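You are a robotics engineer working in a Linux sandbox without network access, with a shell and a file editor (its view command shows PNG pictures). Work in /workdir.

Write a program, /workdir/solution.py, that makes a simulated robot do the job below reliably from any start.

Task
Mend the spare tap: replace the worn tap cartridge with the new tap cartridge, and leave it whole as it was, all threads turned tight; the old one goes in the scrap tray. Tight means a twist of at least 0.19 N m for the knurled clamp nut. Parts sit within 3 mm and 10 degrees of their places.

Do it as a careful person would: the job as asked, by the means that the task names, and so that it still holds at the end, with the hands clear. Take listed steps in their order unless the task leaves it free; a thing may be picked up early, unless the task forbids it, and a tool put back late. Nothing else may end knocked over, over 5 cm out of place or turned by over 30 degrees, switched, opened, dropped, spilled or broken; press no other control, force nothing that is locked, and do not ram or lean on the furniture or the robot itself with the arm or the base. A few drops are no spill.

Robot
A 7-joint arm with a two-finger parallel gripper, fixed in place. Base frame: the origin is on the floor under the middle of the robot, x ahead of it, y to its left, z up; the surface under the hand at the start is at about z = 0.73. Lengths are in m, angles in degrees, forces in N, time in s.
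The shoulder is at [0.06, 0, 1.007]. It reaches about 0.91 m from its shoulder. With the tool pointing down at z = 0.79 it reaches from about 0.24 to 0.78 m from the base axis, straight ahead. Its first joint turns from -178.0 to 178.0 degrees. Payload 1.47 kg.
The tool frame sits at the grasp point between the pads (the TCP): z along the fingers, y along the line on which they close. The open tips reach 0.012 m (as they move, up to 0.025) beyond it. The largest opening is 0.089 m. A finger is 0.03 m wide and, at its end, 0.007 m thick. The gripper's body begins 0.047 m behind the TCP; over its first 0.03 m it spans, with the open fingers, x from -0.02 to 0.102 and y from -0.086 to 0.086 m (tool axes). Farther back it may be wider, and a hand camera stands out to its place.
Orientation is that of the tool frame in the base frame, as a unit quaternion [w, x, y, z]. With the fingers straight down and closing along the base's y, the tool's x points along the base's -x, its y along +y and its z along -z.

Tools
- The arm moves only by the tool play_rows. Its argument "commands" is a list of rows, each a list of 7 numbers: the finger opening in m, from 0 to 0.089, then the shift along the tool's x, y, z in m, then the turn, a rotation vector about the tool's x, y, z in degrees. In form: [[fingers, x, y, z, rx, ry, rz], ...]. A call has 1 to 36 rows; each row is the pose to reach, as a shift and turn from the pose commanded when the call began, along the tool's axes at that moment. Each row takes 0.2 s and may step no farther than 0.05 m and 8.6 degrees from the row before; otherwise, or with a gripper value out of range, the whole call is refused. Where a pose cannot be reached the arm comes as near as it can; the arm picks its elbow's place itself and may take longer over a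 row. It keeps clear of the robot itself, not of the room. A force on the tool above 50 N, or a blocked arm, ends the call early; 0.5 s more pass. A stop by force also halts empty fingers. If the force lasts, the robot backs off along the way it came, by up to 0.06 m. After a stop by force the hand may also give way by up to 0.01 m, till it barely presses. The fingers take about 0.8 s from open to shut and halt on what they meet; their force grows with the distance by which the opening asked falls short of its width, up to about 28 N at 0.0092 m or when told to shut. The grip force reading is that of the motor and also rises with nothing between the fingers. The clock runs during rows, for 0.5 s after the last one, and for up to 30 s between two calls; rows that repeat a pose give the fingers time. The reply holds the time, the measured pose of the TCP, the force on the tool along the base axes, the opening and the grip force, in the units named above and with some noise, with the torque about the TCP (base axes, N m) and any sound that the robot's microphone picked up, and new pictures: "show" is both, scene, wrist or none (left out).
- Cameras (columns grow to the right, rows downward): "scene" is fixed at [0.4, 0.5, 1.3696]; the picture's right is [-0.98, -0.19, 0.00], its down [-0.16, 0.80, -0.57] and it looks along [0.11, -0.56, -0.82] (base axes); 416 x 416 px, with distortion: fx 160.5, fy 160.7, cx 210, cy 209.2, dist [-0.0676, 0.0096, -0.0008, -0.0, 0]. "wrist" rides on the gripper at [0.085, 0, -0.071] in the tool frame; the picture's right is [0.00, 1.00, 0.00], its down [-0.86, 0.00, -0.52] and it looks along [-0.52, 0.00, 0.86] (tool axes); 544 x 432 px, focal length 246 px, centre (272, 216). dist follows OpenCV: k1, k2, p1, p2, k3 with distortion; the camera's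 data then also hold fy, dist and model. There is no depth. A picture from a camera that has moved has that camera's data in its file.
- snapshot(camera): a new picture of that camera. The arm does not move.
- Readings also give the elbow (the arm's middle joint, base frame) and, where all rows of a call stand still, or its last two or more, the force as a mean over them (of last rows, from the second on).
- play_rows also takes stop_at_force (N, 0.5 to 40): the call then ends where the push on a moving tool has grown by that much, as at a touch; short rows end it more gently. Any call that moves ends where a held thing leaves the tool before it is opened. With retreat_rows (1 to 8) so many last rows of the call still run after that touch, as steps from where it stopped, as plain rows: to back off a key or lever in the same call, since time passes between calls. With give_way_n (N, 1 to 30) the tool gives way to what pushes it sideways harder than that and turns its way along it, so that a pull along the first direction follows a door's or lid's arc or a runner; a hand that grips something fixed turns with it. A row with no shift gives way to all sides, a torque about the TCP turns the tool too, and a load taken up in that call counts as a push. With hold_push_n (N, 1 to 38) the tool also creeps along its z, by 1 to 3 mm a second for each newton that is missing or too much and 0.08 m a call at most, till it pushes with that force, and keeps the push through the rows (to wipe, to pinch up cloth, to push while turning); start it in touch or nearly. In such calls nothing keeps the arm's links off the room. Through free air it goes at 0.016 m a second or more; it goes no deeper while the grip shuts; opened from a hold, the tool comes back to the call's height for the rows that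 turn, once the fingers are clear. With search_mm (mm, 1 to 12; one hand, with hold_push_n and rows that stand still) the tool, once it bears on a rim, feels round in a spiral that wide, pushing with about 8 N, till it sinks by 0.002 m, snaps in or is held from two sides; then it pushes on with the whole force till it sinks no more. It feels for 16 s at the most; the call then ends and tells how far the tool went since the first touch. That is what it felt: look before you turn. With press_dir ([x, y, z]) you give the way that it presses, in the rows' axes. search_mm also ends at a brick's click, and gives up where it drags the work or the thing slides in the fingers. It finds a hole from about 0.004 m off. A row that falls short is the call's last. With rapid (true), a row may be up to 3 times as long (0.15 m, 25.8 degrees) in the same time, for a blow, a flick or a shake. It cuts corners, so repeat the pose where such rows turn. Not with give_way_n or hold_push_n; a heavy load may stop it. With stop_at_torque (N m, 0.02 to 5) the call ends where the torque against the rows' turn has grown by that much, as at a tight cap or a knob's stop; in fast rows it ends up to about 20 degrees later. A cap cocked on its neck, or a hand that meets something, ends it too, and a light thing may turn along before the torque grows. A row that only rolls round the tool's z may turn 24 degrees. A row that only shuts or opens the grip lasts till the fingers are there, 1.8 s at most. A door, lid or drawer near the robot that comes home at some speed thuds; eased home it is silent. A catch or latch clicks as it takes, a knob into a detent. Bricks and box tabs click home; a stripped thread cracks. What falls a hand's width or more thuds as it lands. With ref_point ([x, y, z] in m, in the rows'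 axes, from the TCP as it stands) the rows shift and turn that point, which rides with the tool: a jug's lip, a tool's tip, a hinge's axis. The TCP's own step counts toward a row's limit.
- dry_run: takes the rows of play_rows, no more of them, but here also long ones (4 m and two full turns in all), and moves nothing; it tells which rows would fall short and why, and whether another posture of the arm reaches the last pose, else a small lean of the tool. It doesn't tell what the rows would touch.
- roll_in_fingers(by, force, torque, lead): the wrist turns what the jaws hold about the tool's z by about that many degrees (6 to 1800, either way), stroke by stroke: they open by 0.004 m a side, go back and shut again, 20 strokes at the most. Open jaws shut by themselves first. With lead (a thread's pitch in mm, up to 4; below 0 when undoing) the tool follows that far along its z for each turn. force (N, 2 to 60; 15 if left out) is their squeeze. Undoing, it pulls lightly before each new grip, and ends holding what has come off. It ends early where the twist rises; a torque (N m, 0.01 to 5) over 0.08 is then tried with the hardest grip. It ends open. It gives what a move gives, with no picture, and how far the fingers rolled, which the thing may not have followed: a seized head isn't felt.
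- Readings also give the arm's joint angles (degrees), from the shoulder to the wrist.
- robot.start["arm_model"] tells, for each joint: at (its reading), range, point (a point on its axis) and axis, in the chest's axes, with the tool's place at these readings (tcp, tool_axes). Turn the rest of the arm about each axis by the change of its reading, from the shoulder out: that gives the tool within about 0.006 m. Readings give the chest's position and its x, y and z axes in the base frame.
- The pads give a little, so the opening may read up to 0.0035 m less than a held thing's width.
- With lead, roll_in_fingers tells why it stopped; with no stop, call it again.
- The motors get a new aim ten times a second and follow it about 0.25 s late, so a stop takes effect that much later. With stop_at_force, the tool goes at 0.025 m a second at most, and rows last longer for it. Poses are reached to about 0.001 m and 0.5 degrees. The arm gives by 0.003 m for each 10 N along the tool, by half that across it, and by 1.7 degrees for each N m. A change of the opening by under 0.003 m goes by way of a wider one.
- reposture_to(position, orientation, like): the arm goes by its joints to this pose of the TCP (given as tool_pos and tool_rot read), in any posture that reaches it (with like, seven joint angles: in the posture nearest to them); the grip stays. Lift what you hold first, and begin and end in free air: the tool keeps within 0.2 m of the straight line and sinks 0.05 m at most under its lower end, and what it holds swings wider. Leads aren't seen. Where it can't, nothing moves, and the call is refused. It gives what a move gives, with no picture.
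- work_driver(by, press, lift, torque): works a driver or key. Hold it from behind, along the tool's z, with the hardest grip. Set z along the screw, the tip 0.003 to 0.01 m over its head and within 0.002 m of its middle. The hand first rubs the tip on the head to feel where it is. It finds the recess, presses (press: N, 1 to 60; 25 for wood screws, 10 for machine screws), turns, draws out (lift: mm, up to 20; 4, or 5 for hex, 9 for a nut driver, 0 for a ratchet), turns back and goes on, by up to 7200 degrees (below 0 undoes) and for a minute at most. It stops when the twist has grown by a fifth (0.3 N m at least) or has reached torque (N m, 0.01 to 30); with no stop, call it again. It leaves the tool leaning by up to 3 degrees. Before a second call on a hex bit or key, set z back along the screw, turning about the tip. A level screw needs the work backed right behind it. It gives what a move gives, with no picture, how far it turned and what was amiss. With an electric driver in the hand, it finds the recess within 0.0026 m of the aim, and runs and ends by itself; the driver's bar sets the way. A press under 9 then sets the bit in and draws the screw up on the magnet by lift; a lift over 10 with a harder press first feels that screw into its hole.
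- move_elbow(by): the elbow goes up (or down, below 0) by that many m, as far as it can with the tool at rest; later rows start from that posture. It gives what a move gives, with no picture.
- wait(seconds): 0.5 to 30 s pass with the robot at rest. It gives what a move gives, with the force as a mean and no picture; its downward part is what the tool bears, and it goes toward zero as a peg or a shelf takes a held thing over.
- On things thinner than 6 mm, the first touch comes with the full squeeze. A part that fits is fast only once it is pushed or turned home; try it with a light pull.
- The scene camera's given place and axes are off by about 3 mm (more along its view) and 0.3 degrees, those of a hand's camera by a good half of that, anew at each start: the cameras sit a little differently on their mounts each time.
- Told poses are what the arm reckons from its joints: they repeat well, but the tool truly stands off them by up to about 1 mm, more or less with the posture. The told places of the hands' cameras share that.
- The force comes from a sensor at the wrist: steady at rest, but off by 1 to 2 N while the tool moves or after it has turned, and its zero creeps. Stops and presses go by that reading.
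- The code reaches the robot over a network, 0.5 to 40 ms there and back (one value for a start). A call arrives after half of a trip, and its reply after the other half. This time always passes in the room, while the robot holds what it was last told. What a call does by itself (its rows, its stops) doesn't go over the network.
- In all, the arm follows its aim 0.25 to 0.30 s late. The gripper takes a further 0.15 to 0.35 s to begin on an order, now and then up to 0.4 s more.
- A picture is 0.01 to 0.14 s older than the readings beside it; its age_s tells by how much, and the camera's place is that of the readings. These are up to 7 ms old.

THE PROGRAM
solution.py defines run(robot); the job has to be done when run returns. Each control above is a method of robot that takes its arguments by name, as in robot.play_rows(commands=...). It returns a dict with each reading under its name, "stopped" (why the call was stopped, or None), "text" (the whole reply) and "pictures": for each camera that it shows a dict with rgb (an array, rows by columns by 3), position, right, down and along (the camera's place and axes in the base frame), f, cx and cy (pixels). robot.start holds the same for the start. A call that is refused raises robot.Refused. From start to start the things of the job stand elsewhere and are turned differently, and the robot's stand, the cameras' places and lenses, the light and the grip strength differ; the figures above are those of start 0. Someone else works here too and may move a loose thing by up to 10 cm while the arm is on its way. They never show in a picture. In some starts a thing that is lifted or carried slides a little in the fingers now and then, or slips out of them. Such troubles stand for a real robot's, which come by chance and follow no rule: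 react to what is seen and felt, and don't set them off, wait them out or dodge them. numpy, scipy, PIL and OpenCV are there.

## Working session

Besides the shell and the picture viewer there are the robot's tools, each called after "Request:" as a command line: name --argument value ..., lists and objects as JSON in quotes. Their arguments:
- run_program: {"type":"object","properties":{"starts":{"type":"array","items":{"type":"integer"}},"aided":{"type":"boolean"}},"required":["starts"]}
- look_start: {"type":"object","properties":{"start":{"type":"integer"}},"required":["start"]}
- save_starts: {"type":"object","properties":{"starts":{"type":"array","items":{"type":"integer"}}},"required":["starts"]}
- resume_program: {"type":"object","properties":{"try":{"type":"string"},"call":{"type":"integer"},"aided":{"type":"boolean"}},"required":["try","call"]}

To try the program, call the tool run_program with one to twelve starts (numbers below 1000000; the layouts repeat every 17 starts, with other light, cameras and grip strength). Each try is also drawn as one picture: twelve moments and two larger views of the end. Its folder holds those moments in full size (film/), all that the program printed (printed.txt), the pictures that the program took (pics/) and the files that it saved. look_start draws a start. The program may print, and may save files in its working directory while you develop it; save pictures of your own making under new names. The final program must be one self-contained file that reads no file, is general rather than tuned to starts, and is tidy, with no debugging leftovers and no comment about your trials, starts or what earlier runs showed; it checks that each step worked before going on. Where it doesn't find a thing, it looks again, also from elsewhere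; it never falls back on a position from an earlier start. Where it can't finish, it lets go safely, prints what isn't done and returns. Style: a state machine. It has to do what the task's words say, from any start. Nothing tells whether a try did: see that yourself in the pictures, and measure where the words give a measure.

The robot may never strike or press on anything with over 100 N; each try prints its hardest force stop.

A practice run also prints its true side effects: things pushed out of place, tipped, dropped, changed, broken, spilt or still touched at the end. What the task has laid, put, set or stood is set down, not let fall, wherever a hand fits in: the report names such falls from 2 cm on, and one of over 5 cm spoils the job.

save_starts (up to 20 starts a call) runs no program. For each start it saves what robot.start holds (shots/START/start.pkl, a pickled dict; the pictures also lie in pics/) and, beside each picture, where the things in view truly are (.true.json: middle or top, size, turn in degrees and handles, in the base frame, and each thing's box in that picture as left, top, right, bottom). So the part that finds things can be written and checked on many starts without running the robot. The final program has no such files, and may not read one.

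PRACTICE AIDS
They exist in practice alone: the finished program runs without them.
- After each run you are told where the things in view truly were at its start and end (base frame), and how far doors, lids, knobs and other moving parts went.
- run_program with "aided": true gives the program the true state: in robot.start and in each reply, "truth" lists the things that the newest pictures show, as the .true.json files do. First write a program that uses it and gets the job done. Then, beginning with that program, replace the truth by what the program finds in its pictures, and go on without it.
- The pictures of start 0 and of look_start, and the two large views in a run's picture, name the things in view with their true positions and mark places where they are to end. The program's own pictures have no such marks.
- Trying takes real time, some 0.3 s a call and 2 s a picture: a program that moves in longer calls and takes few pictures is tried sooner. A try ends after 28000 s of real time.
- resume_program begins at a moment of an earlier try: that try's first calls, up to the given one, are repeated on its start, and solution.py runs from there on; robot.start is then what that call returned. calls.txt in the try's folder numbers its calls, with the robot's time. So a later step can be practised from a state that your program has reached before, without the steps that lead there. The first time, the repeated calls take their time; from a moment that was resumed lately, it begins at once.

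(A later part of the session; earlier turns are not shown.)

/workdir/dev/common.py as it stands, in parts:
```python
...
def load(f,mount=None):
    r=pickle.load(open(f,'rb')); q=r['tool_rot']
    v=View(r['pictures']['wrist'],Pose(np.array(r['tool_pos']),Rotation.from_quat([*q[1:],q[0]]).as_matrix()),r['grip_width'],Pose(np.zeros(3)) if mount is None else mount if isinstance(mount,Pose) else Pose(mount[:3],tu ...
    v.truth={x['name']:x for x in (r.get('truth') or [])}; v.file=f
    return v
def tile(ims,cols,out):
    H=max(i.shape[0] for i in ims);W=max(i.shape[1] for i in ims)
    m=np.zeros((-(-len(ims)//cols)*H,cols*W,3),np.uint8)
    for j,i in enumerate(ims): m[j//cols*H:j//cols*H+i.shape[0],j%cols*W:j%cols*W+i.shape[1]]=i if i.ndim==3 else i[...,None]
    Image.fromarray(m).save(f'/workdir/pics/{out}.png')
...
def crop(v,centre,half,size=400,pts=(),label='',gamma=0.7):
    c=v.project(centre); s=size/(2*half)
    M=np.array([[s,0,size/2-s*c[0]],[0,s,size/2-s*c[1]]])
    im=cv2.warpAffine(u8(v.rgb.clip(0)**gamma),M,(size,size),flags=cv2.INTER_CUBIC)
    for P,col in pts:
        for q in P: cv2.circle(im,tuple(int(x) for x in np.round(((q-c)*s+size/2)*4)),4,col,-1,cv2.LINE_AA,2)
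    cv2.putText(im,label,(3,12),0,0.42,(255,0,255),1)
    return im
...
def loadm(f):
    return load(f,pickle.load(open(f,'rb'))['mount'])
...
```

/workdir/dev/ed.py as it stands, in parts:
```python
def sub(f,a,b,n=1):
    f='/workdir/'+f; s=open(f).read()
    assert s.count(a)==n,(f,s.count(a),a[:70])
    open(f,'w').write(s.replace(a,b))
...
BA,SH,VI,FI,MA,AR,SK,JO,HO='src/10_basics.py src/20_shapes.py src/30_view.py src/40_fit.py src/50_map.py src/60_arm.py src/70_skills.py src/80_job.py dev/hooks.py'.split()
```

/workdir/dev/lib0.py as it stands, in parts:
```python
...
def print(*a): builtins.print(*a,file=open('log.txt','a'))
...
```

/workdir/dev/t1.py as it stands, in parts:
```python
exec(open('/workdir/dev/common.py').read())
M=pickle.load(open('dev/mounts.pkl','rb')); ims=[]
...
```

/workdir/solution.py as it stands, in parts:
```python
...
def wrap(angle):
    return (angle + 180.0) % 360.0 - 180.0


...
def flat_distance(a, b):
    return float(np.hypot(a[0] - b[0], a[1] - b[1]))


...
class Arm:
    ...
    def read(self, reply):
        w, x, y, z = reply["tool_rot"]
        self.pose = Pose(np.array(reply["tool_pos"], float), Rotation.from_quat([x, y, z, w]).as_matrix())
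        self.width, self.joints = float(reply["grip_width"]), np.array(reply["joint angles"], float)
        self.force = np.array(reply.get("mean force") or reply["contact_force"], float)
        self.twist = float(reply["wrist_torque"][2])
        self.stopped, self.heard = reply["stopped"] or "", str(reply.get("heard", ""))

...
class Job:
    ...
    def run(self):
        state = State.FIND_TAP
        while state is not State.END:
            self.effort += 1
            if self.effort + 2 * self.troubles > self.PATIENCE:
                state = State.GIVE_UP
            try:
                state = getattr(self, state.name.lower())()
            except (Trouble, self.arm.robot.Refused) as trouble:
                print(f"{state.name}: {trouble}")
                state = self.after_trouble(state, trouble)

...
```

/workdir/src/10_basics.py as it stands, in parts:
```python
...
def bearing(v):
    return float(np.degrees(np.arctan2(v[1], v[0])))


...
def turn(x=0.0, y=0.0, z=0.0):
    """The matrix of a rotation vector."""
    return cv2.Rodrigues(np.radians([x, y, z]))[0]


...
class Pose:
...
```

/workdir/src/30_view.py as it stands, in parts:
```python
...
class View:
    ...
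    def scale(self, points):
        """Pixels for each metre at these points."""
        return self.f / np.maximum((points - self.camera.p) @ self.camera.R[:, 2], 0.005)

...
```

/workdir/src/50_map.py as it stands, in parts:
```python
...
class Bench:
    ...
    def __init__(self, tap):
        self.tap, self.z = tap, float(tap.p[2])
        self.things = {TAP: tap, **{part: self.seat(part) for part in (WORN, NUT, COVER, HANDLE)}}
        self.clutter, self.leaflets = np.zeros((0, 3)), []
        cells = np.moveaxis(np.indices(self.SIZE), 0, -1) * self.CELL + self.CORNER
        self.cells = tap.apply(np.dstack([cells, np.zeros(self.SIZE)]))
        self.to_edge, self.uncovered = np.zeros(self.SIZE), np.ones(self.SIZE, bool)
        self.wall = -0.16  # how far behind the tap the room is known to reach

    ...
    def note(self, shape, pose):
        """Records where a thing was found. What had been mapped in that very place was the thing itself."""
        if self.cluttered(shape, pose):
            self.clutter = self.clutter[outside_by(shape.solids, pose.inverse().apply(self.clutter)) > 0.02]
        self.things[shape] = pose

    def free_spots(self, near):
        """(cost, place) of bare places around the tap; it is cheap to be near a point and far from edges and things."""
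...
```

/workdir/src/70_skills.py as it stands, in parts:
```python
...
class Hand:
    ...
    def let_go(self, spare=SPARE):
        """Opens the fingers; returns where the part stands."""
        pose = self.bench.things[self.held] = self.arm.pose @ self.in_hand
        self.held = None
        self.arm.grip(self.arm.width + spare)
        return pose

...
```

```bash
cd /workdir && cat dev/hooks.py dev/drops.py dev/sum dev/lg dev/fake.py dev/ed.py; nproc; ls
```

```text
# ================= development hooks
import pickle as _pk, time as _tm, sys as _sys
np.set_printoptions(precision=4, suppress=True, linewidth=220)
def LOG(*a):
    with open('log.txt','a') as f: print(*a,file=f)
DROPS=(0,range(8))
class Spy:
    def __init__(s,robot):
        s._r=robot; s.start=robot.start; s.Refused=robot.Refused; s.last=robot.start; s.n=0; s.truth={}; s.alltruth={}; s.arm=None; s.state=''
        g=np.random.default_rng(int(robot.start['pictures']['wrist']['rgb'].sum()) if robot.start.get('pictures') else 0)
        s.drops={int(k):g.uniform(.15,.9) for k in g.choice(DROPS[1],DROPS[0],replace=False)}
    def __getattr__(s,name):
        f=getattr(s._r,name)
        def call(**kw):
            who=[]; fr=_sys._getframe(1)
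            while fr and fr.f_code.co_name!='run':
                if isinstance(fr.f_locals.get('self'),Arm): s.arm=fr.f_locals['self']
                if fr.f_code.co_name not in('play','follow','shift'): who.append(fr.f_code.co_name)
                fr=fr.f_back
            if s.n>=1100: raise RuntimeError('too many calls')
            step=8-len(JOB.steps) if s.n else 0
            if name=='play_rows' and step in s.drops and JOB.hand and JOB.hand.held and who[0]=='travel' and s.state in('put_aside','scrap','seat'):
                rows=kw['commands']; k=max(1,int(len(rows)*s.drops.pop(step))); f(commands=rows[:k]); z=[0.0]*6
                f(commands=[[min(.088,s.arm.width+.012)]+z]); r=f(commands=[[0.0]+z]); s.n+=3
                r['stopped']='what was held left the tool'; LOG('      DROP')
            else: r=f(**kw); s.n+=1
            if name=='snapshot':
                rr={**s.last,'truth':None,**r,'mount':np.r_[s.arm.mount.p,turn_vector(s.arm.mount.R)]}; rr.pop('arm_model',None)
                _pk.dump(rr,open(f'v{s.n:03d}.pkl','wb')); s.truth={x['name']:x for x in r.get('truth') or []}; s.alltruth.update(s.truth)
                LOG(s.n,'/'.join(who[::-1]),'PIC')
            elif 'tool_pos' in r:
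                s.last=r; q=r['tool_rot']; e=tool_angles(Rotation.from_quat([*q[1:],q[0]]).as_matrix())
                extra=[l.replace("the force on the tool changed by as much as was asked","TOUCH").split('; the commanded')[0] for l in r['text'].split('\n') if not l.startswith(('time_s','tool_pos','tool_rot','contact_force','wrist_torque','grip_width','finger_force','joint angles','elbow','chest','joints allow','stops so','mean force'))]
                LOG(s.n,'/'.join(who[::-1]),'t%.0f'%r['time_s'],'%.1f %.1f %.1f'%tuple(np.array(r['tool_pos'])*1e3),'a %.0f %.0f %.0f'%tuple(e),'F %.1f %.1f %.1f'%tuple(r['contact_force']),'T',r['wrist_torque'][2],'w%.1f'%(r['grip_width']*1e3),'J',*[int(x) for x in r['joint angles'][2:]],*extra)
            return r
        return call
TN={'handle':'tap handle','cover':'tap cover','clamp nut':'knurled clamp nut','worn cartridge':'worn tap cartridge','new cartridge':'tap cartridge','scrap tray':'scrap tray'}
def _centre(S,P):
    c=(S.points.max(0)+S.points.min(0))/2
    return P.apply(c+([0.0017,0,0] if 'cartridge' in S.name and P.tilt<5 else 0))
def _desc(S,P):
    if P is None: return 'None'
    t=SPY.truth.get(TN.get(S.name)); c=_centre(S,P)
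    o='%s %.1f %.1f %.1f yaw %.0f tilt %.0f'%(S.name,*c*1e3,P.yaw,P.tilt)
    if t: o+=' | err %.1f %.1f %.1f yaw %.0f truetilt %.0f'%(*(c-t['centre'])*1e3,wrap(P.yaw-t['yaw']+90),t['tilt'])
    return o
_bf=best_fit
def best_fit(S,views,starts,free):
    t=_tm.process_time(); r=_bf(S,views,starts,free); LOG('      fit %.2f'%r[0],_desc(S,r[1]),'free',int(sum(free)),'%.1fs'%(_tm.process_time()-t)); return r
_fl=find_leaflets
def find_leaflets(P,T,m):
    r=_fl(P,T,m); o=''; np.save('cloud.npy',P)
    for L in r:
        c=L.apply(np.array([-0.1,0,0])); xs=[x for k,x in SPY.alltruth.items() if 'leaflet' in k and flat_distance(x['centre'],c)<0.3]
        if xs: x=xs[0]; e=turn(z=x['yaw']-90).T@(c-x['centre']); o+=' | %s %.0f %.0f yaw %.0f'%(x['name'][:4],e[0]*1e3,e[1]*1e3,wrap(L.yaw-x['yaw']+90))
        else: o+=' | ? %s'%T.inverse().apply(c)
    LOG('      leaflets',o); return r
_cal=calibrate
def calibrate(v,h):
    m,p=_cal(v,h); LOG('      mount',m.p*1e3,turn_vector(m.R),_desc(HANDLE,p)); return m,p
_kd=key_direction
def key_direction(P,v):
    y=_kd(P,v); LOG('      key',y if y is None else _desc(NEW,Pose(P.p,turn(z=y)))); return y
def _wrap_state(name):
    f=getattr(Job,name)
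    def g(self):
        LOG('==',name.upper(),self.steps[0][1].name if self.steps else '','call',SPY.n,'cpu %.0f'%_tm.process_time()); SPY.state=name
        if self.bench is not None: _pk.dump(dict(state=name,n=SPY.n,steps=len(self.steps),mount=self.arm.mount.__dict__,tap=self.bench.tap.__dict__,things={k.name:v.__dict__ for k,v in self.bench.things.items()},clutter=self.bench.clutter,wall=self.bench.wall,leaflets=[p.__dict__ for p in self.bench.leaflets],to_edge=self.bench.to_edge,uncovered=self.bench.uncovered),open('bench.pkl','wb'))
        try: return f(self)
        except Exception as e: LOG('!!',type(e).__name__,e); raise
    g.__code__=g.__code__.replace(co_name='run'); setattr(Job,name,g)
for _s in State:
    if _s is not State.END: _wrap_state(_s.name.lower())
def run(robot):
    global SPY,JOB
    SPY=Spy(robot); JOB=Job(SPY); SPY.arm=JOB.arm; JOB.run()
DROPS=(2,range(8))
#!/bin/bash
# short summary of runs: dev/sum 017
cd /workdir
for d in runs/$1_*; do echo "## $d  $(grep -c PIC $d/log.txt) pics $(grep '^==' $d/log.txt | tail -1 | sed 's/.*cpu/cpu/') $(grep -h leaflets $d/log.txt | cut -c16-)"
grep '^==\|^!!' $d/log.txt | grep -v DECIDE | awk '/^!!/{printf "[%s] ",substr($0,4,70);next}{printf "%s:%s@%s ",$2,substr($3,1,2),$(NF-2)}' | sed 's/FIND_TAP:ha@0 MEASURE_TAP:ha@[0-9]* MAP_BENCH:ha@[0-9]* //; s/GRIP_ON_TAP:\(..\)@[0-9]* \(UNSCREW:..@[0-9]* \)\?PULL_OFF:..@[0-9]* \(PUT_ASIDE\|SCRAP\):..@\([0-9]*\) /off:\1@\4 /g; s/\(FIND_KEY:..@[0-9]* \)\?PICK_UP:\(..\)@[0-9]* SEAT:..@\([0-9]*\) \(TIGHTEN:..@[0-9]* \)\?CHECK_SEAT:..@[0-9]* /fit:\2@\3 /g'; echo; done
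#!/bin/bash
# dev/lg run from to
awk -v a=$2 -v b=$3 '/^[0-9]/{n=$1} n>=a && n<=b' /workdir/runs/$1/log.txt | grep -v 'PIC$\|^== DECIDE' | sed 's/ truetilt/ tt/; s/stopped in row/row/' | awk '!($1=="fit" && $2<'${4:-0.15}')' | cut -c1-200
from common import *
class FakeRobot:
    def __init__(s,f=None):
        s.start=pickle.load(open('/workdir/shots/0/start.pkl','rb'))
        if f: s.start={**s.start,**pickle.load(open(f,'rb'))}
class Got(Exception): pass
def fake(d):
    arm=Arm(FakeRobot(sorted(glob.glob(d+'/v*.pkl'))[-1])); B=loadbench(d); H=Hand(arm,B)
    arm.grip=lambda o:setattr(arm,'width',o)
    def tr(g): raise Got(g)
    H.travel=tr
    return H
def sub(f,a,b,n=1):
    f='/workdir/'+f; s=open(f).read()
    assert s.count(a)==n,(f,s.count(a),a[:70])
    open(f,'w').write(s.replace(a,b))
def between(f,a,b,new):
    f='/workdir/'+f; s=open(f).read(); assert s.count(a)==1,(f,s.count(a),a)
    i=s.index(a); j=s.index(b,i+1) if b else len(s)
    open(f,'w').write(s[:i]+new+s[j:])
BA,SH,VI,FI,MA,AR,SK,JO,HO='src/10_basics.py src/20_shapes.py src/30_view.py src/40_fit.py src/50_map.py src/60_arm.py src/70_skills.py src/80_job.py dev/hooks.py'.split()
2
dev
pics
runs
shots
solution.py
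src
start0
```

```bash
cd /workdir; cat dev/common.py
```

```text
import glob,pickle,sys,os,time
exec(''.join(open(f).read() for f in sorted(glob.glob('/workdir/src/*.py'))))
from PIL import Image
np.set_printoptions(precision=4, suppress=True, linewidth=200)
def load(f,mount=None):
    r=pickle.load(open(f,'rb')); q=r['tool_rot']
    v=View(r['pictures']['wrist'],Pose(np.array(r['tool_pos']),Rotation.from_quat([*q[1:],q[0]]).as_matrix()),r['grip_width'],Pose(np.zeros(3)) if mount is None else mount if isinstance(mount,Pose) else Pose(mount[:3],turn(*mount[3:])))
    v.truth={x['name']:x for x in (r.get('truth') or [])}; v.file=f
    return v
def tile(ims,cols,out):
    H=max(i.shape[0] for i in ims);W=max(i.shape[1] for i in ims)
    m=np.zeros((-(-len(ims)//cols)*H,cols*W,3),np.uint8)
    for j,i in enumerate(ims): m[j//cols*H:j//cols*H+i.shape[0],j%cols*W:j%cols*W+i.shape[1]]=i if i.ndim==3 else i[...,None]
    Image.fromarray(m).save(f'/workdir/pics/{out}.png')
def u8(x,g=210): return np.clip(x*g,0,255).astype(np.uint8)
def calib(d,verbose=False):
    m=Pose(np.zeros(3)); vs=[load(f'{d}/{n}.pkl',m) for n in ('map1','top','h0','h90','h180') if os.path.exists(f'{d}/{n}.pkl')]+[load(sorted(glob.glob(d+'/h_grip*.pkl'),key=len)[0],m)]
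    T=np.array([*vs[0].truth['tap cover']['centre'][:2],0.886]); h=vs[0].truth['tap cover']['yaw']-90
    obs=[min(v.dot_pairs(),key=lambda p:np.linalg.norm(p.mean(0)-v.project(T))) for v in vs]
    def res(x):
        m.p=x[:3]*MM; m.R=turn(*x[3:6]); c=T+[x[6]*MM,x[7]*MM,0]; e=heading(h+x[8]-90)*x[9]*MM
        return np.concatenate([(v.project(np.array([c+e,c-e]))-o).ravel()/0.3 for v,o in zip(vs,obs)]+[x[:3]/2,x[3:6]/0.2])
    s=least_squares(res,np.r_[np.zeros(9),4]); r=res(s.x)
    if verbose: print(d,np.round(s.x,2),'rms px',np.round(np.sqrt(np.mean(r[:-6]**2))*0.3,2))
    return np.r_[m.p,turn_vector(m.R)]
SH={'h':(HANDLE,'tap handle'),'c':(COVER,'tap cover'),'n':(NUT,'knurled clamp nut'),'w':(WORN,'worn tap cartridge'),'k':(NEW,'tap cartridge')}
def tpose(v,c):
    x=v.truth.get(SH[c][1])
    if not x or x['tilt']>3: return None
    h=x['yaw']-90; p=at_height(x['centre'],x['foot_top_z'][0])-heading(h)*{'h':0.029,'w':0.0017,'k':0.0017}.get(c,0)
    return Pose(p,turn(z=h))
def crop(v,centre,half,size=400,pts=(),label='',gamma=0.7):
    c=v.project(centre); s=size/(2*half)
    M=np.array([[s,0,size/2-s*c[0]],[0,s,size/2-s*c[1]]])
    im=cv2.warpAffine(u8(v.rgb.clip(0)**gamma),M,(size,size),flags=cv2.INTER_CUBIC)
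    for P,col in pts:
        for q in P: cv2.circle(im,tuple(int(x) for x in np.round(((q-c)*s+size/2)*4)),4,col,-1,cv2.LINE_AA,2)
    cv2.putText(im,label,(3,12),0,0.42,(255,0,255),1)
    return im
def overlay(S,P,v,size=300,label='',k=0.9):
    X,N,I=outline(S,P,v); a=v.project(P.apply(S.points))
    return crop(v,P.apply((S.points.max(0)+S.points.min(0))/2),np.ptp(a,axis=0).max()*k,size,[(v.project(P.apply(X)),(0,255,0))],label)
def alltruth(d,names):
    tr={}
    for n in names: tr.update({x['name']:x for x in pickle.load(open(f'{d}/{n}.pkl','rb')).get('truth') or []})
    return tr
NAMES={s.name:s for s in (HANDLE,COVER,NUT,WORN,NEW,TRAY,TAP)}
def loadm(f):
    return load(f,pickle.load(open(f,'rb'))['mount'])
def loadbench(d):
    b=pickle.load(open(d+'/bench.pkl','rb')); B=Bench(Pose(**b['tap']))
    B.things={NAMES[k]:Pose(**v) for k,v in b['things'].items()}; B.clutter=b['clutter']; B.wall=b.get('wall',-0.27); B.leaflets=[Pose(**v) for v in b.get('leaflets',[])]; B.to_edge=b['to_edge']; B.uncovered=b.get('uncovered',B.uncovered)
    return B
def plan(B,truth=None,extra=(),size=700,half=0.45,centre=None):
    c=B.tap.apply(np.array([0,0.12,0])) if centre is None else centre; s=size/2/half
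    def px(p): p=np.atleast_2d(p); return np.round(np.stack([size/2-(p[:,1]-c[1])*s,size/2-(p[:,0]-c[0])*s],1)).astype(int)
    im=np.full((size,size,3),90,np.uint8)
    for q in px(B.cells[B.to_edge>0]): cv2.circle(im,tuple(map(int,q)),int(s*0.008)+1,(235,235,235),-1)
    P=B.obstacles(); P=P[np.argsort(P[:,2])]
    col=cv2.applyColorMap(np.clip((P[:,2]-B.z)/0.3*255,0,255).astype(np.uint8)[None],cv2.COLORMAP_JET)[0][:,::-1]
    for q,k in zip(px(P),col): cv2.circle(im,tuple(map(int,q)),max(1,int(s*0.004)),tuple(map(int,k)),-1)
    for x in [x for x in (truth or {}).values() if len(x['size'])==3 and 'centre' in x]:
        a=Pose(np.array(x['centre']),turn(z=x['yaw'])).apply(np.array([[-1,-1,0],[1,-1,0],[1,1,0],[-1,1,0]])*np.array(x['size'])/2)
        cv2.polylines(im,[px(a).astype(np.int32)],True,(255,0,255),1)
    for P,k in extra:
        for q in px(P): cv2.circle(im,tuple(map(int,q)),1,k,-1)
    return im
```

```bash
cd /workdir && cat > /tmp/e10.py <<'EOF'
import sys; sys.path.insert(0,'/workdir/dev')
from ed import *
sub(JO,"except (Trouble, self.arm.robot.Refused) as trouble:","except (Trouble, ValueError, self.arm.robot.Refused) as trouble:")
EOF
python /tmp/e10.py && dev/build && wc solution.py && awk 'length>120' solution.py | wc -l && grep -n "open(\|pickle\|truth" solution.py
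```

```text
 1718  9617 83384 solution.py
19
```

Request:
run_program --starts '[101,102,103,104,105,106,107,108,109,110,111,112]'

```text
start 101: the program ran to its end; ended at 658 s after 324 calls; force stops 0; side effects: none; picture: runs/022_start101/film.png
truly, at the start (base frame, m): tap cartridge middle [0.405, 0.449, 0.764], turned 13.0 degrees; tap cover middle [0.485, 0.5, 0.836], turned -90.0 degrees; tap handle middle [0.456, 0.5, 0.873], turned -90.0 degrees; scrap top [0.453, 0.275, 0.734], turned 28.0 degrees; pump barrel middle [0.425, 0.115, 0.792], turned 0.0 degrees; valve ball middle [0.425, 0.064, 0.761], turned 0.0 degrees; drying block middle [0.425, 0.049, 0.752], turned 90.0 degrees; pump spring middle [0.425, 0.024, 0.749], turned 0.0 degrees; pump piston middle [0.425, -0.02, 0.759], turned 0.0 degrees; pump head middle [0.52, 0.024, 0.741], turned 0.0 degrees; scrap tray middle [0.453, 0.275, 0.742], turned 28.0 degrees; dispenser jar middle [0.45, -0.12, 0.782], turned -90.0 degrees
truly, at the end (base frame, m): tap cover middle [0.485, 0.5, 0.836], turned -90.0 degrees; tap handle middle [0.456, 0.5, 0.873], turned -90.0 degrees; worn tap cartridge middle [0.45, 0.276, 0.768], turned -90.0 degrees; scrap top [0.453, 0.275, 0.734], turned 28.0 degrees; tap leaflet middle [0.644, 0.398, 0.863], turned -94.0 degrees; scrap tray middle [0.453, 0.275, 0.742], turned 28.0 degrees
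The tap is mended and the worn cartridge is in the scrap tray.

start 102: the program ran to its end; ended at 687 s after 354 calls; force stops 0; side effects: none; picture: runs/022_start102/film.png
truly, at the start (base frame, m): tap cartridge middle [0.358, 0.536, 0.764], turned -17.0 degrees; tap cover middle [0.385, 0.45, 0.836], turned -90.0 degrees; tap handle middle [0.356, 0.45, 0.873], turned -90.0 degrees; scrap top [0.538, 0.146, 0.734], turned -62.0 degrees
truly, at the end (base frame, m): tap cover middle [0.385, 0.45, 0.836], turned -90.0 degrees; tap handle middle [0.356, 0.45, 0.873], turned -90.0 degrees; worn tap cartridge middle [0.536, 0.144, 0.768], turned -90.0 degrees; scrap top [0.538, 0.146, 0.734], turned -62.0 degrees; tap leaflet middle [0.568, 0.497, 0.863], turned -88.0 degrees
PICK_UP: the handle is no longer where it was seen
The tap is mended and the worn cartridge is in the scrap tray.

start 103: the program ran to its end; ended at 635 s after 329 calls; force stops 0; side effects: none; picture: runs/022_start103/film.png
truly, at the start (base frame, m): tap cartridge middle [0.493, 0.181, 0.764], turned -3.0 degrees; tap cover middle [0.485, 0.3, 0.836], turned -90.0 degrees; tap handle middle [0.456, 0.3, 0.873], turned -90.0 degrees; scrap top [0.556, 0.009, 0.734], turned -109.0 degrees
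truly, at the end (base frame, m): tap cover middle [0.485, 0.3, 0.836], turned -90.0 degrees; tap handle middle [0.456, 0.3, 0.873], turned -89.0 degrees; worn tap cartridge middle [0.554, 0.011, 0.768], turned -90.0 degrees; scrap top [0.556, 0.009, 0.734], turned -109.0 degrees; tap leaflet middle [0.658, 0.301, 0.863], turned -90.0 degrees
The tap is mended and the worn cartridge is in the scrap tray.

start 104: the program ran to its end; ended at 693 s after 361 calls; force stops 0; side effects: none; picture: runs/022_start104/film.png
truly, at the start (base frame, m): tap cartridge middle [0.462, -0.048, 0.764], turned 115.0 degrees; tap cover middle [0.661, 0.046, 0.836], turned -135.0 degrees; tap handle middle [0.641, 0.067, 0.873], turned -135.0 degrees; scrap top [0.477, -0.22, 0.734], turned -142.0 degrees; pump barrel middle [0.347, -0.184, 0.792], turned -45.0 degrees; valve ball middle [0.311, -0.22, 0.761], turned -45.0 degrees
truly, at the end (base frame, m): tap cover middle [0.661, 0.046, 0.836], turned -135.0 degrees; tap handle middle [0.641, 0.067, 0.873], turned -136.0 degrees; worn tap cartridge middle [0.474, -0.217, 0.768], turned -135.0 degrees; scrap top [0.477, -0.22, 0.734], turned -142.0 degrees; tap leaflet middle [0.78, -0.073, 0.863], turned -137.0 degrees
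PICK_UP: the handle is no longer where it was seen
The tap is mended and the worn cartridge is in the scrap tray.

start 105: the program ran to its end; ended at 689 s after 366 calls; force stops 0; side effects: none; picture: runs/022_start105/film.png
truly, at the start (base frame, m): tap cartridge middle [0.472, 0.154, 0.764], turned 46.0 degrees; tap cover middle [0.535, 0.35, 0.836], turned -90.0 degrees; tap handle middle [0.506, 0.35, 0.873], turned -90.0 degrees; scrap top [0.649, 0.017, 0.734], turned -79.0 degrees
truly, at the end (base frame, m): tap cover middle [0.535, 0.35, 0.836], turned 121.0 degrees; tap handle middle [0.506, 0.35, 0.873], turned -91.0 degrees; worn tap cartridge middle [0.651, 0.018, 0.768], turned 170.0 degrees; scrap top [0.649, 0.017, 0.734], turned -79.0 degrees; tap leaflet middle [0.69, 0.322, 0.863], turned -93.0 degrees
PICK_UP: the cover is no longer where it was seen
The tap is mended and the worn cartridge is in the scrap tray.

start 106: the program ran to its end; ended at 634 s after 330 calls; force stops 0; side effects: none; picture: runs/022_start106/film.png
truly, at the start (base frame, m): tap cartridge middle [0.454, -0.013, 0.764], turned 87.0 degrees; tap cover middle [0.435, 0.3, 0.836], turned -90.0 degrees; tap handle middle [0.406, 0.3, 0.873], turned -90.0 degrees; scrap top [0.586, 0.002, 0.734], turned -101.0 degrees; pump barrel middle [0.375, -0.085, 0.792], turned 0.0 degrees; scrap tray middle [0.586, 0.002, 0.742], turned -101.0 degrees; valve ball middle [0.375, -0.136, 0.761], turned 0.0 degrees; tap leaflet middle [0.606, 0.312, 0.863], turned -84.0 degrees; drying block middle [0.375, -0.151, 0.752], turned 90.0 degrees; pump head middle [0.47, -0.176, 0.741], turned 0.0 degrees; pump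 spring middle [0.375, -0.176, 0.749], turned 0.0 degrees
truly, at the end (base frame, m): tap cover middle [0.435, 0.3, 0.836], turned -89.0 degrees; tap handle middle [0.406, 0.3, 0.873], turned -90.0 degrees; worn tap cartridge middle [0.585, 0.004, 0.768], turned -90.0 degrees; scrap top [0.586, 0.002, 0.734], turned -101.0 degrees; tap leaflet middle [0.606, 0.312, 0.863], turned -84.0 degrees
The tap is mended and the worn cartridge is in the scrap tray.

start 107: the program ran to its end; ended at 645 s after 329 calls; force stops 0; side effects: none; picture: runs/022_start107/film.png
truly, at the start (base frame, m): tap cartridge middle [0.118, 0.411, 0.764], turned 94.0 degrees; tap cover middle [0.06, 0.555, 0.836], turned -45.0 degrees; tap handle middle [0.04, 0.535, 0.873], turned -45.0 degrees; scrap top [0.33, 0.398, 0.734], turned -56.0 degrees; pump barrel middle [0.29, 0.24, 0.792], turned 45.0 degrees; scrap tray middle [0.33, 0.398, 0.742], turned -56.0 degrees; valve ball middle [0.326, 0.204, 0.761], turned 45.0 degrees; tap leaflet middle [0.187, 0.694, 0.863], turned -49.0 degrees; pump head middle [0.422, 0.243, 0.741], turned 45.0 degrees
truly, at the end (base frame, m): tap cover middle [0.06, 0.555, 0.836], turned -44.0 degrees; tap handle middle [0.039, 0.535, 0.873], turned -45.0 degrees; worn tap cartridge middle [0.328, 0.397, 0.768], turned -45.0 degrees; scrap top [0.33, 0.398, 0.734], turned -56.0 degrees; tap leaflet middle [0.187, 0.694, 0.863], turned -49.0 degrees
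The tap is mended and the worn cartridge is in the scrap tray.

start 108: the program ran to its end; ended at 668 s after 360 calls; force stops 0; side effects: none; picture: runs/022_start108/film.png
truly, at the start (base frame, m): tap cartridge middle [0.6, 0.276, 0.764], turned -71.0 degrees; tap cover middle [0.585, 0.4, 0.836], turned -90.0 degrees; tap handle middle [0.556, 0.4, 0.873], turned -90.0 degrees; scrap top [0.653, 0.115, 0.734], turned -119.0 degrees
truly, at the end (base frame, m): tap cover middle [0.585, 0.4, 0.836], turned -90.0 degrees; tap handle middle [0.556, 0.4, 0.873], turned -90.0 degrees; worn tap cartridge middle [0.651, 0.116, 0.768], turned -89.0 degrees; scrap top [0.653, 0.115, 0.734], turned -119.0 degrees; tap leaflet middle [0.789, 0.438, 0.863], turned -90.0 degrees
The tap is mended and the worn cartridge is in the scrap tray.

start 109: the program ran to its end; ended at 629 s after 330 calls; force stops 0; side effects: none; picture: runs/022_start109/film.png
truly, at the start (base frame, m): tap cartridge middle [0.464, 0.335, 0.764], turned -15.0 degrees; tap cover middle [0.535, 0.4, 0.836], turned -90.0 degrees; tap handle middle [0.506, 0.4, 0.873], turned -90.0 degrees; scrap top [0.507, 0.154, 0.734], turned 66.0 degrees; pump barrel middle [0.475, 0.015, 0.792], turned 0.0 degrees; valve ball middle [0.475, -0.036, 0.761], turned 0.0 degrees; pump spring middle [0.475, -0.076, 0.749], turned 0.0 degrees; pump piston middle [0.475, -0.12, 0.759], turned 0.0 degrees; drying block middle [0.475, -0.051, 0.752], turned 90.0 degrees; dispenser jar middle [0.5, -0.22, 0.782], turned -90.0 degrees; pump head middle [0.57, -0.076, 0.741], turned 0.0 degrees
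truly, at the end (base frame, m): tap cover middle [0.535, 0.4, 0.836], turned -90.0 degrees; tap handle middle [0.506, 0.4, 0.873], turned -90.0 degrees; worn tap cartridge middle [0.504, 0.155, 0.768], turned -90.0 degrees; scrap top [0.507, 0.154, 0.734], turned 66.0 degrees; tap leaflet middle [0.717, 0.428, 0.863], turned -90.0 degrees; scrap tray middle [0.507, 0.154, 0.742], turned 66.0 degrees
The tap is mended and the worn cartridge is in the scrap tray.

start 110: the program ran to its end; ended at 636 s after 329 calls; force stops 0; side effects: none; picture: runs/022_start110/film.png
truly, at the start (base frame, m): tap cartridge middle [0.461, 0.119, 0.764], turned 140.0 degrees; tap cover middle [0.435, 0.3, 0.836], turned -90.0 degrees; tap handle middle [0.406, 0.3, 0.873], turned -90.0 degrees; scrap top [0.542, -0.004, 0.734], turned -64.0 degrees; pump barrel middle [0.375, -0.085, 0.792], turned 0.0 degrees; valve ball middle [0.375, -0.136, 0.761], turned 0.0 degrees; scrap tray middle [0.542, -0.004, 0.742], turned -64.0 degrees; drying block middle [0.375, -0.151, 0.752], turned 90.0 degrees
truly, at the end (base frame, m): tap cover middle [0.435, 0.3, 0.836], turned -90.0 degrees; tap handle middle [0.406, 0.3, 0.873], turned -90.0 degrees; worn tap cartridge middle [0.538, -0.002, 0.768], turned -90.0 degrees; scrap top [0.542, -0.004, 0.734], turned -64.0 degrees; tap leaflet middle [0.615, 0.34, 0.863], turned -95.0 degrees
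The tap is mended and the worn cartridge is in the scrap tray.

start 111: the program ran to its end; ended at 648 s after 334 calls; force stops 0; side effects: none; picture: runs/022_start111/film.png
truly, at the start (base frame, m): tap cartridge middle [0.382, 0.346, 0.764], turned -109.0 degrees; tap cover middle [0.435, 0.45, 0.836], turned -90.0 degrees; tap handle middle [0.406, 0.45, 0.873], turned -90.0 degrees; scrap top [0.648, 0.132, 0.734], turned -107.0 degrees; pump barrel middle [0.375, 0.065, 0.792], turned 0.0 degrees; valve ball middle [0.375, 0.014, 0.761], turned 0.0 degrees; pump head middle [0.47, -0.026, 0.741], turned 0.0 degrees; drying block middle [0.375, -0.001, 0.752], turned 90.0 degrees; pump spring middle [0.375, -0.026, 0.749], turned 0.0 degrees; pump piston middle [0.375, -0.07, 0.759], turned 0.0 degrees; dispenser leaflet middle [0.629, -0.17, 0.863], turned -90.0 degrees; dispenser jar middle [0.4, -0.17, 0.782], turned -90.0 degrees; scrap tray middle [0.648, 0.132, 0.742], turned -107.0 degrees
truly, at the end (base frame, m): tap cover middle [0.435, 0.45, 0.836], turned -88.0 degrees; tap handle middle [0.406, 0.45, 0.873], turned -90.0 degrees; worn tap cartridge middle [0.652, 0.133, 0.768], turned 70.0 degrees; scrap top [0.648, 0.132, 0.734], turned -107.0 degrees; tap leaflet middle [0.606, 0.429, 0.863], turned -82.0 degrees
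The tap is mended and the worn cartridge is in the scrap tray.

start 112: the program ran to its end; ended at 629 s after 320 calls; force stops 0; side effects: none; picture: runs/022_start112/film.png
truly, at the start (base frame, m): tap cartridge middle [0.502, 0.171, 0.764], turned -168.0 degrees; tap cover middle [0.485, 0.3, 0.836], turned -90.0 degrees; tap handle middle [0.456, 0.3, 0.873], turned -90.0 degrees; scrap top [0.629, -0.012, 0.734], turned -107.0 degrees; pump barrel middle [0.425, -0.085, 0.792], turned 0.0 degrees; valve ball middle [0.425, -0.136, 0.761], turned 0.0 degrees; tap leaflet middle [0.649, 0.285, 0.863], turned -94.0 degrees; drying block middle [0.425, -0.151, 0.752], turned 90.0 degrees
truly, at the end (base frame, m): tap cover middle [0.485, 0.3, 0.836], turned -89.0 degrees; tap handle middle [0.456, 0.3, 0.873], turned -90.0 degrees; worn tap cartridge middle [0.63, -0.012, 0.768], turned 150.0 degrees; scrap top [0.629, -0.012, 0.734], turned -107.0 degrees; tap leaflet middle [0.649, 0.285, 0.863], turned -94.0 degrees
The tap is mended and the worn cartridge is in the scrap tray.
```

View /workdir/runs/022_start105/film.png

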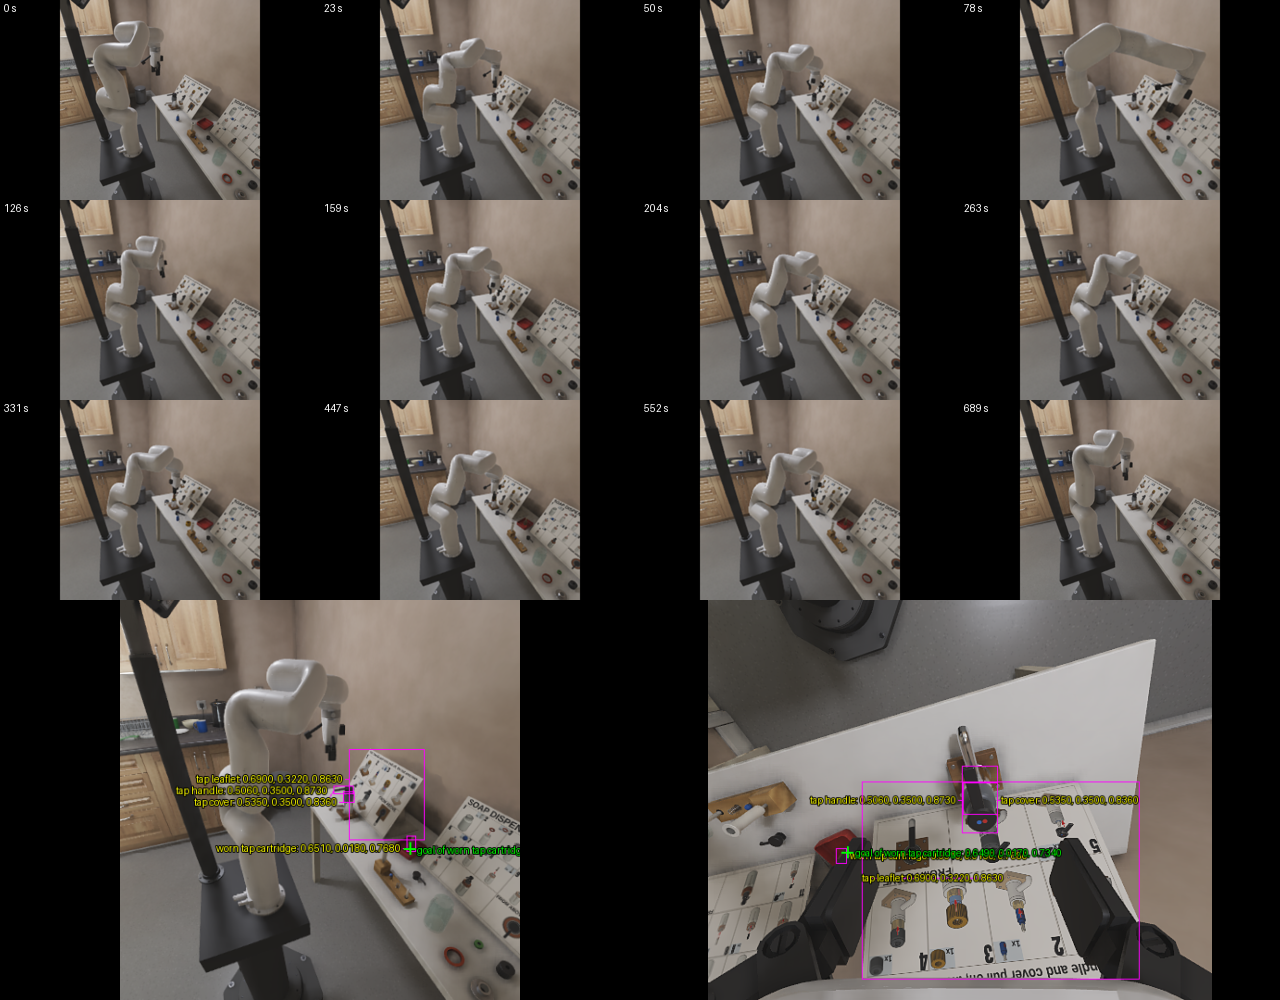

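```bash
cd /workdir && cp solution.py dev/solution_022.py && ls runs/022_start105 && cat runs/022_start105/printed.txt && cat > /tmp/mv.py <<'EOF'
from common import *
import re
for d in sorted(glob.glob('/workdir/runs/01[5-9]_*')):
    L=open(d+'/log.txt').read() if os.path.exists(d+'/log.txt') else ''
    if 'no longer' not in L: continue
    last={}
    for f in sorted(glob.glob(d+'/v*.pkl')):
        r=pickle.load(open(f,'rb'))
        for x in r.get('truth') or []:
            if 'centre' not in x: continue
            o=last.get(x['name'])
            if o and x['centre'][2]<0.775 and o['centre'][2]<0.775 and 0.01<flat_distance(o['centre'],x['centre'])<0.12 and abs(o['centre'][2]-x['centre'][2])<0.002: print(d[-12:],f[-8:],x['name'],'%.0f mm'%(1e3*flat_distance(o['centre'],x['centre'])),'dyaw %.0f'%wrap(x['yaw']-o['yaw']))
            last[x['name']]=x
EOF
dev/py /tmp/mv.py
```

```text
calls.txt
film
film.png
pics
printed.txt
solution.py
PICK_UP: the cover is no longer where it was seen
The tap is mended and the worn cartridge is in the scrap tray.
```

```bash
cd /workdir && grep -l 'no longer' runs/*/log.txt | while read f; do d=$(dirname $f); echo $d $(ls $d/v*.pkl 2>/dev/null | wc -l) $(grep -c DROP $f); done; df -h . | tail -1; du -sh runs
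```

```text
runs/020_start12 79 2
runs/020_start13 80 2
runs/020_start3 78 2
runs/020_start9 102 2
runs/021_start38 87 2
/dev/vda        252G  6.3G   75G   8% /
4.9G	runs
```

```bash
cd /workdir && sed -i "s#runs/01\[5-9\]_\*#runs/0[12][0189]_*#; s#if 'no longer' not in L: continue#if 'no longer' not in L and 'has been moved' not in L and 'not where' not in L: continue#" /tmp/mv.py && dev/py /tmp/mv.py; grep -h '^!!' runs/019_*/log.txt | sort | uniq -c
```

```text
/020_start12 v266.pkl knurled clamp nut 70 mm dyaw -2
/020_start12 v271.pkl knurled clamp nut 29 mm dyaw 3
/020_start13 v208.pkl tap cover 101 mm dyaw -1
/020_start13 v357.pkl tap handle 107 mm dyaw -36
s/020_start3 v236.pkl knurled clamp nut 29 mm dyaw 7
s/020_start3 v250.pkl knurled clamp nut 63 mm dyaw -1
s/020_start3 v360.pkl tap cover 23 mm dyaw -13
s/020_start9 v467.pkl tap handle 73 mm dyaw -37
/021_start38 v270.pkl knurled clamp nut 21 mm dyaw 20
/021_start38 v409.pkl tap cover 51 mm dyaw 1
      3 !! Slipped it slipped out of the fingers
```

```bash
cd /workdir && cat > /tmp/cv.py <<'EOF'
from common import *
ims=[]
for d in ('020_start13','021_start38','020_start3'):
    c=[]
    for f in sorted(glob.glob(f'/workdir/runs/{d}/v*.pkl')):
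        r=pickle.load(open(f,'rb'))
        t={x['name']:x for x in r.get('truth') or []}.get('tap cover')
        if t and t['centre'][2]<0.8: c.append((np.linalg.norm(np.array(r['pictures']['wrist']['position'])-t['centre']),f,t))
    c.sort(key=lambda x:x[0])
    for dist,f,t in c[:4]:
        v=loadm(f); ims.append(crop(v,np.array(t['centre']),0.04*v.scale(np.array(t['centre'])),300,label='%d tilt %d'%(wrap(bearing(v.camera.p-t['centre'])-t['yaw']),t['tilt'])))
tile(ims,4,'a')
EOF
dev/py /tmp/cv.py
```

```text
(no output)
```

View /workdir/pics/a.png

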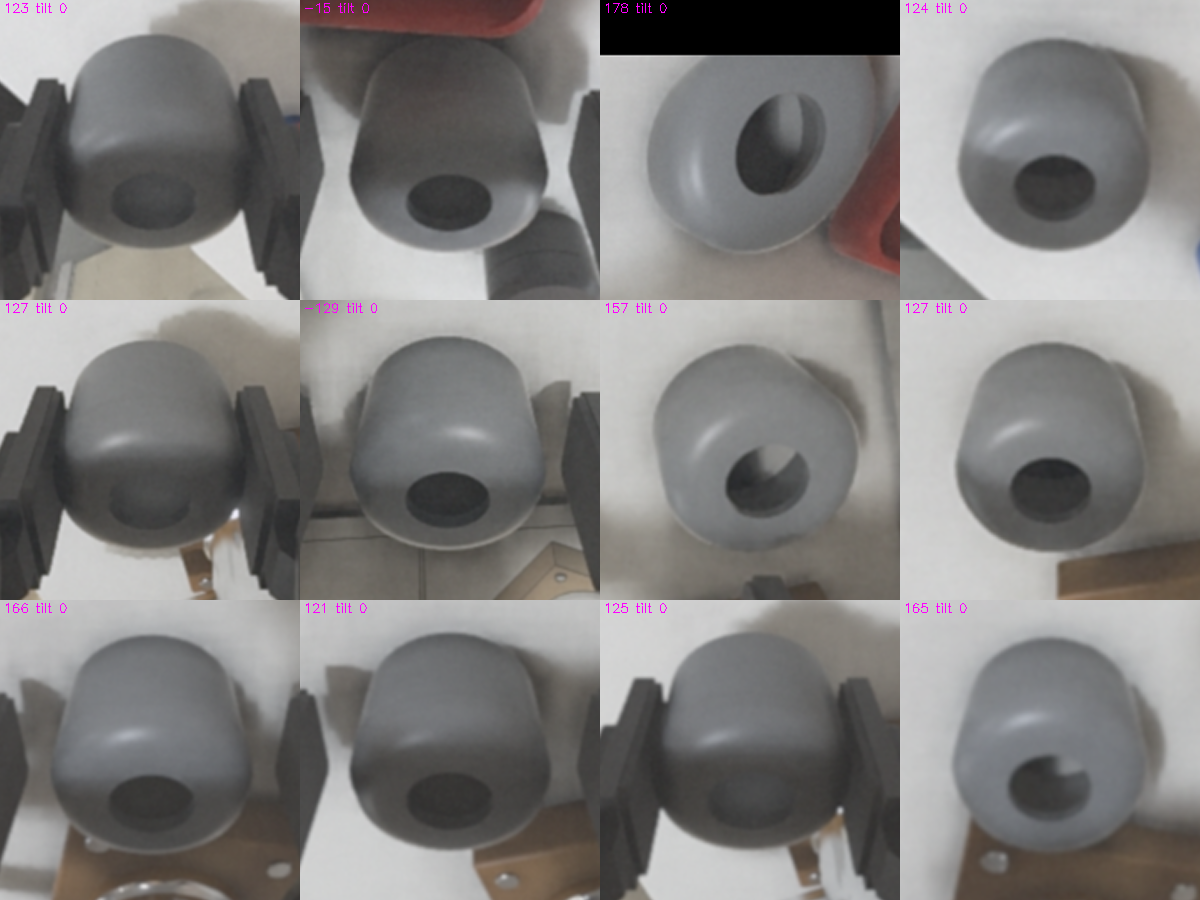

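```bash
cd /workdir && cat > /tmp/e11.py <<'EOF'
import sys; sys.path.insert(0,'/workdir/dev')
from ed import *
sub(MA,"""        self.clutter, self.leaflets = np.zeros((0, 3)), []
""","""        self.headings = {}  # in which the parts were last let go: that of a round one cannot be seen
        self.clutter, self.leaflets = np.zeros((0, 3)), []
""")
sub(MA,"""> 0.02]
        self.things[shape] = pose
""","""> 0.02]
        if shape.round and pose.tilt < 1:
            pose = Pose(pose.p, turn(z=self.headings.get(shape, self.tap.yaw)))
        self.things[shape] = pose
""")
sub(SK,"""        pose = self.bench.things[self.held] = self.arm.pose @ self.in_hand
        self.held = None
""","""        pose = self.bench.things[self.held] = self.arm.pose @ self.in_hand
        self.bench.headings[self.held] = pose.yaw
        self.held = None
""")
EOF
python /tmp/e11.py && dev/build dev/hooks.py dev/drops.py && awk 'length>120{print FILENAME":"FNR": "length}' src/*.py | tr '\n' ' '; rm -f runs/020_*/v*.pkl
```

```text
src/50_map.py:23: 121 src/50_map.py:142: 124 src/60_arm.py:88: 126 src/60_arm.py:155: 123 src/70_skills.py:64: 126 src/70_skills.py:129: 126 src/70_skills.py:144: 124 src/70_skills.py:157: 123 src/70_skills.py:181: 122 src/70_skills.py:187: 124 src/70_skills.py:190: 121 src/70_skills.py:249: 122 src/70_skills.py:334: 131 src/70_skills.py:351: 131 src/80_job.py:88: 125 src/80_job.py:92: 122 src/80_job.py:94: 127 src/80_job.py:95: 126 src/80_job.py:127: 123 
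```

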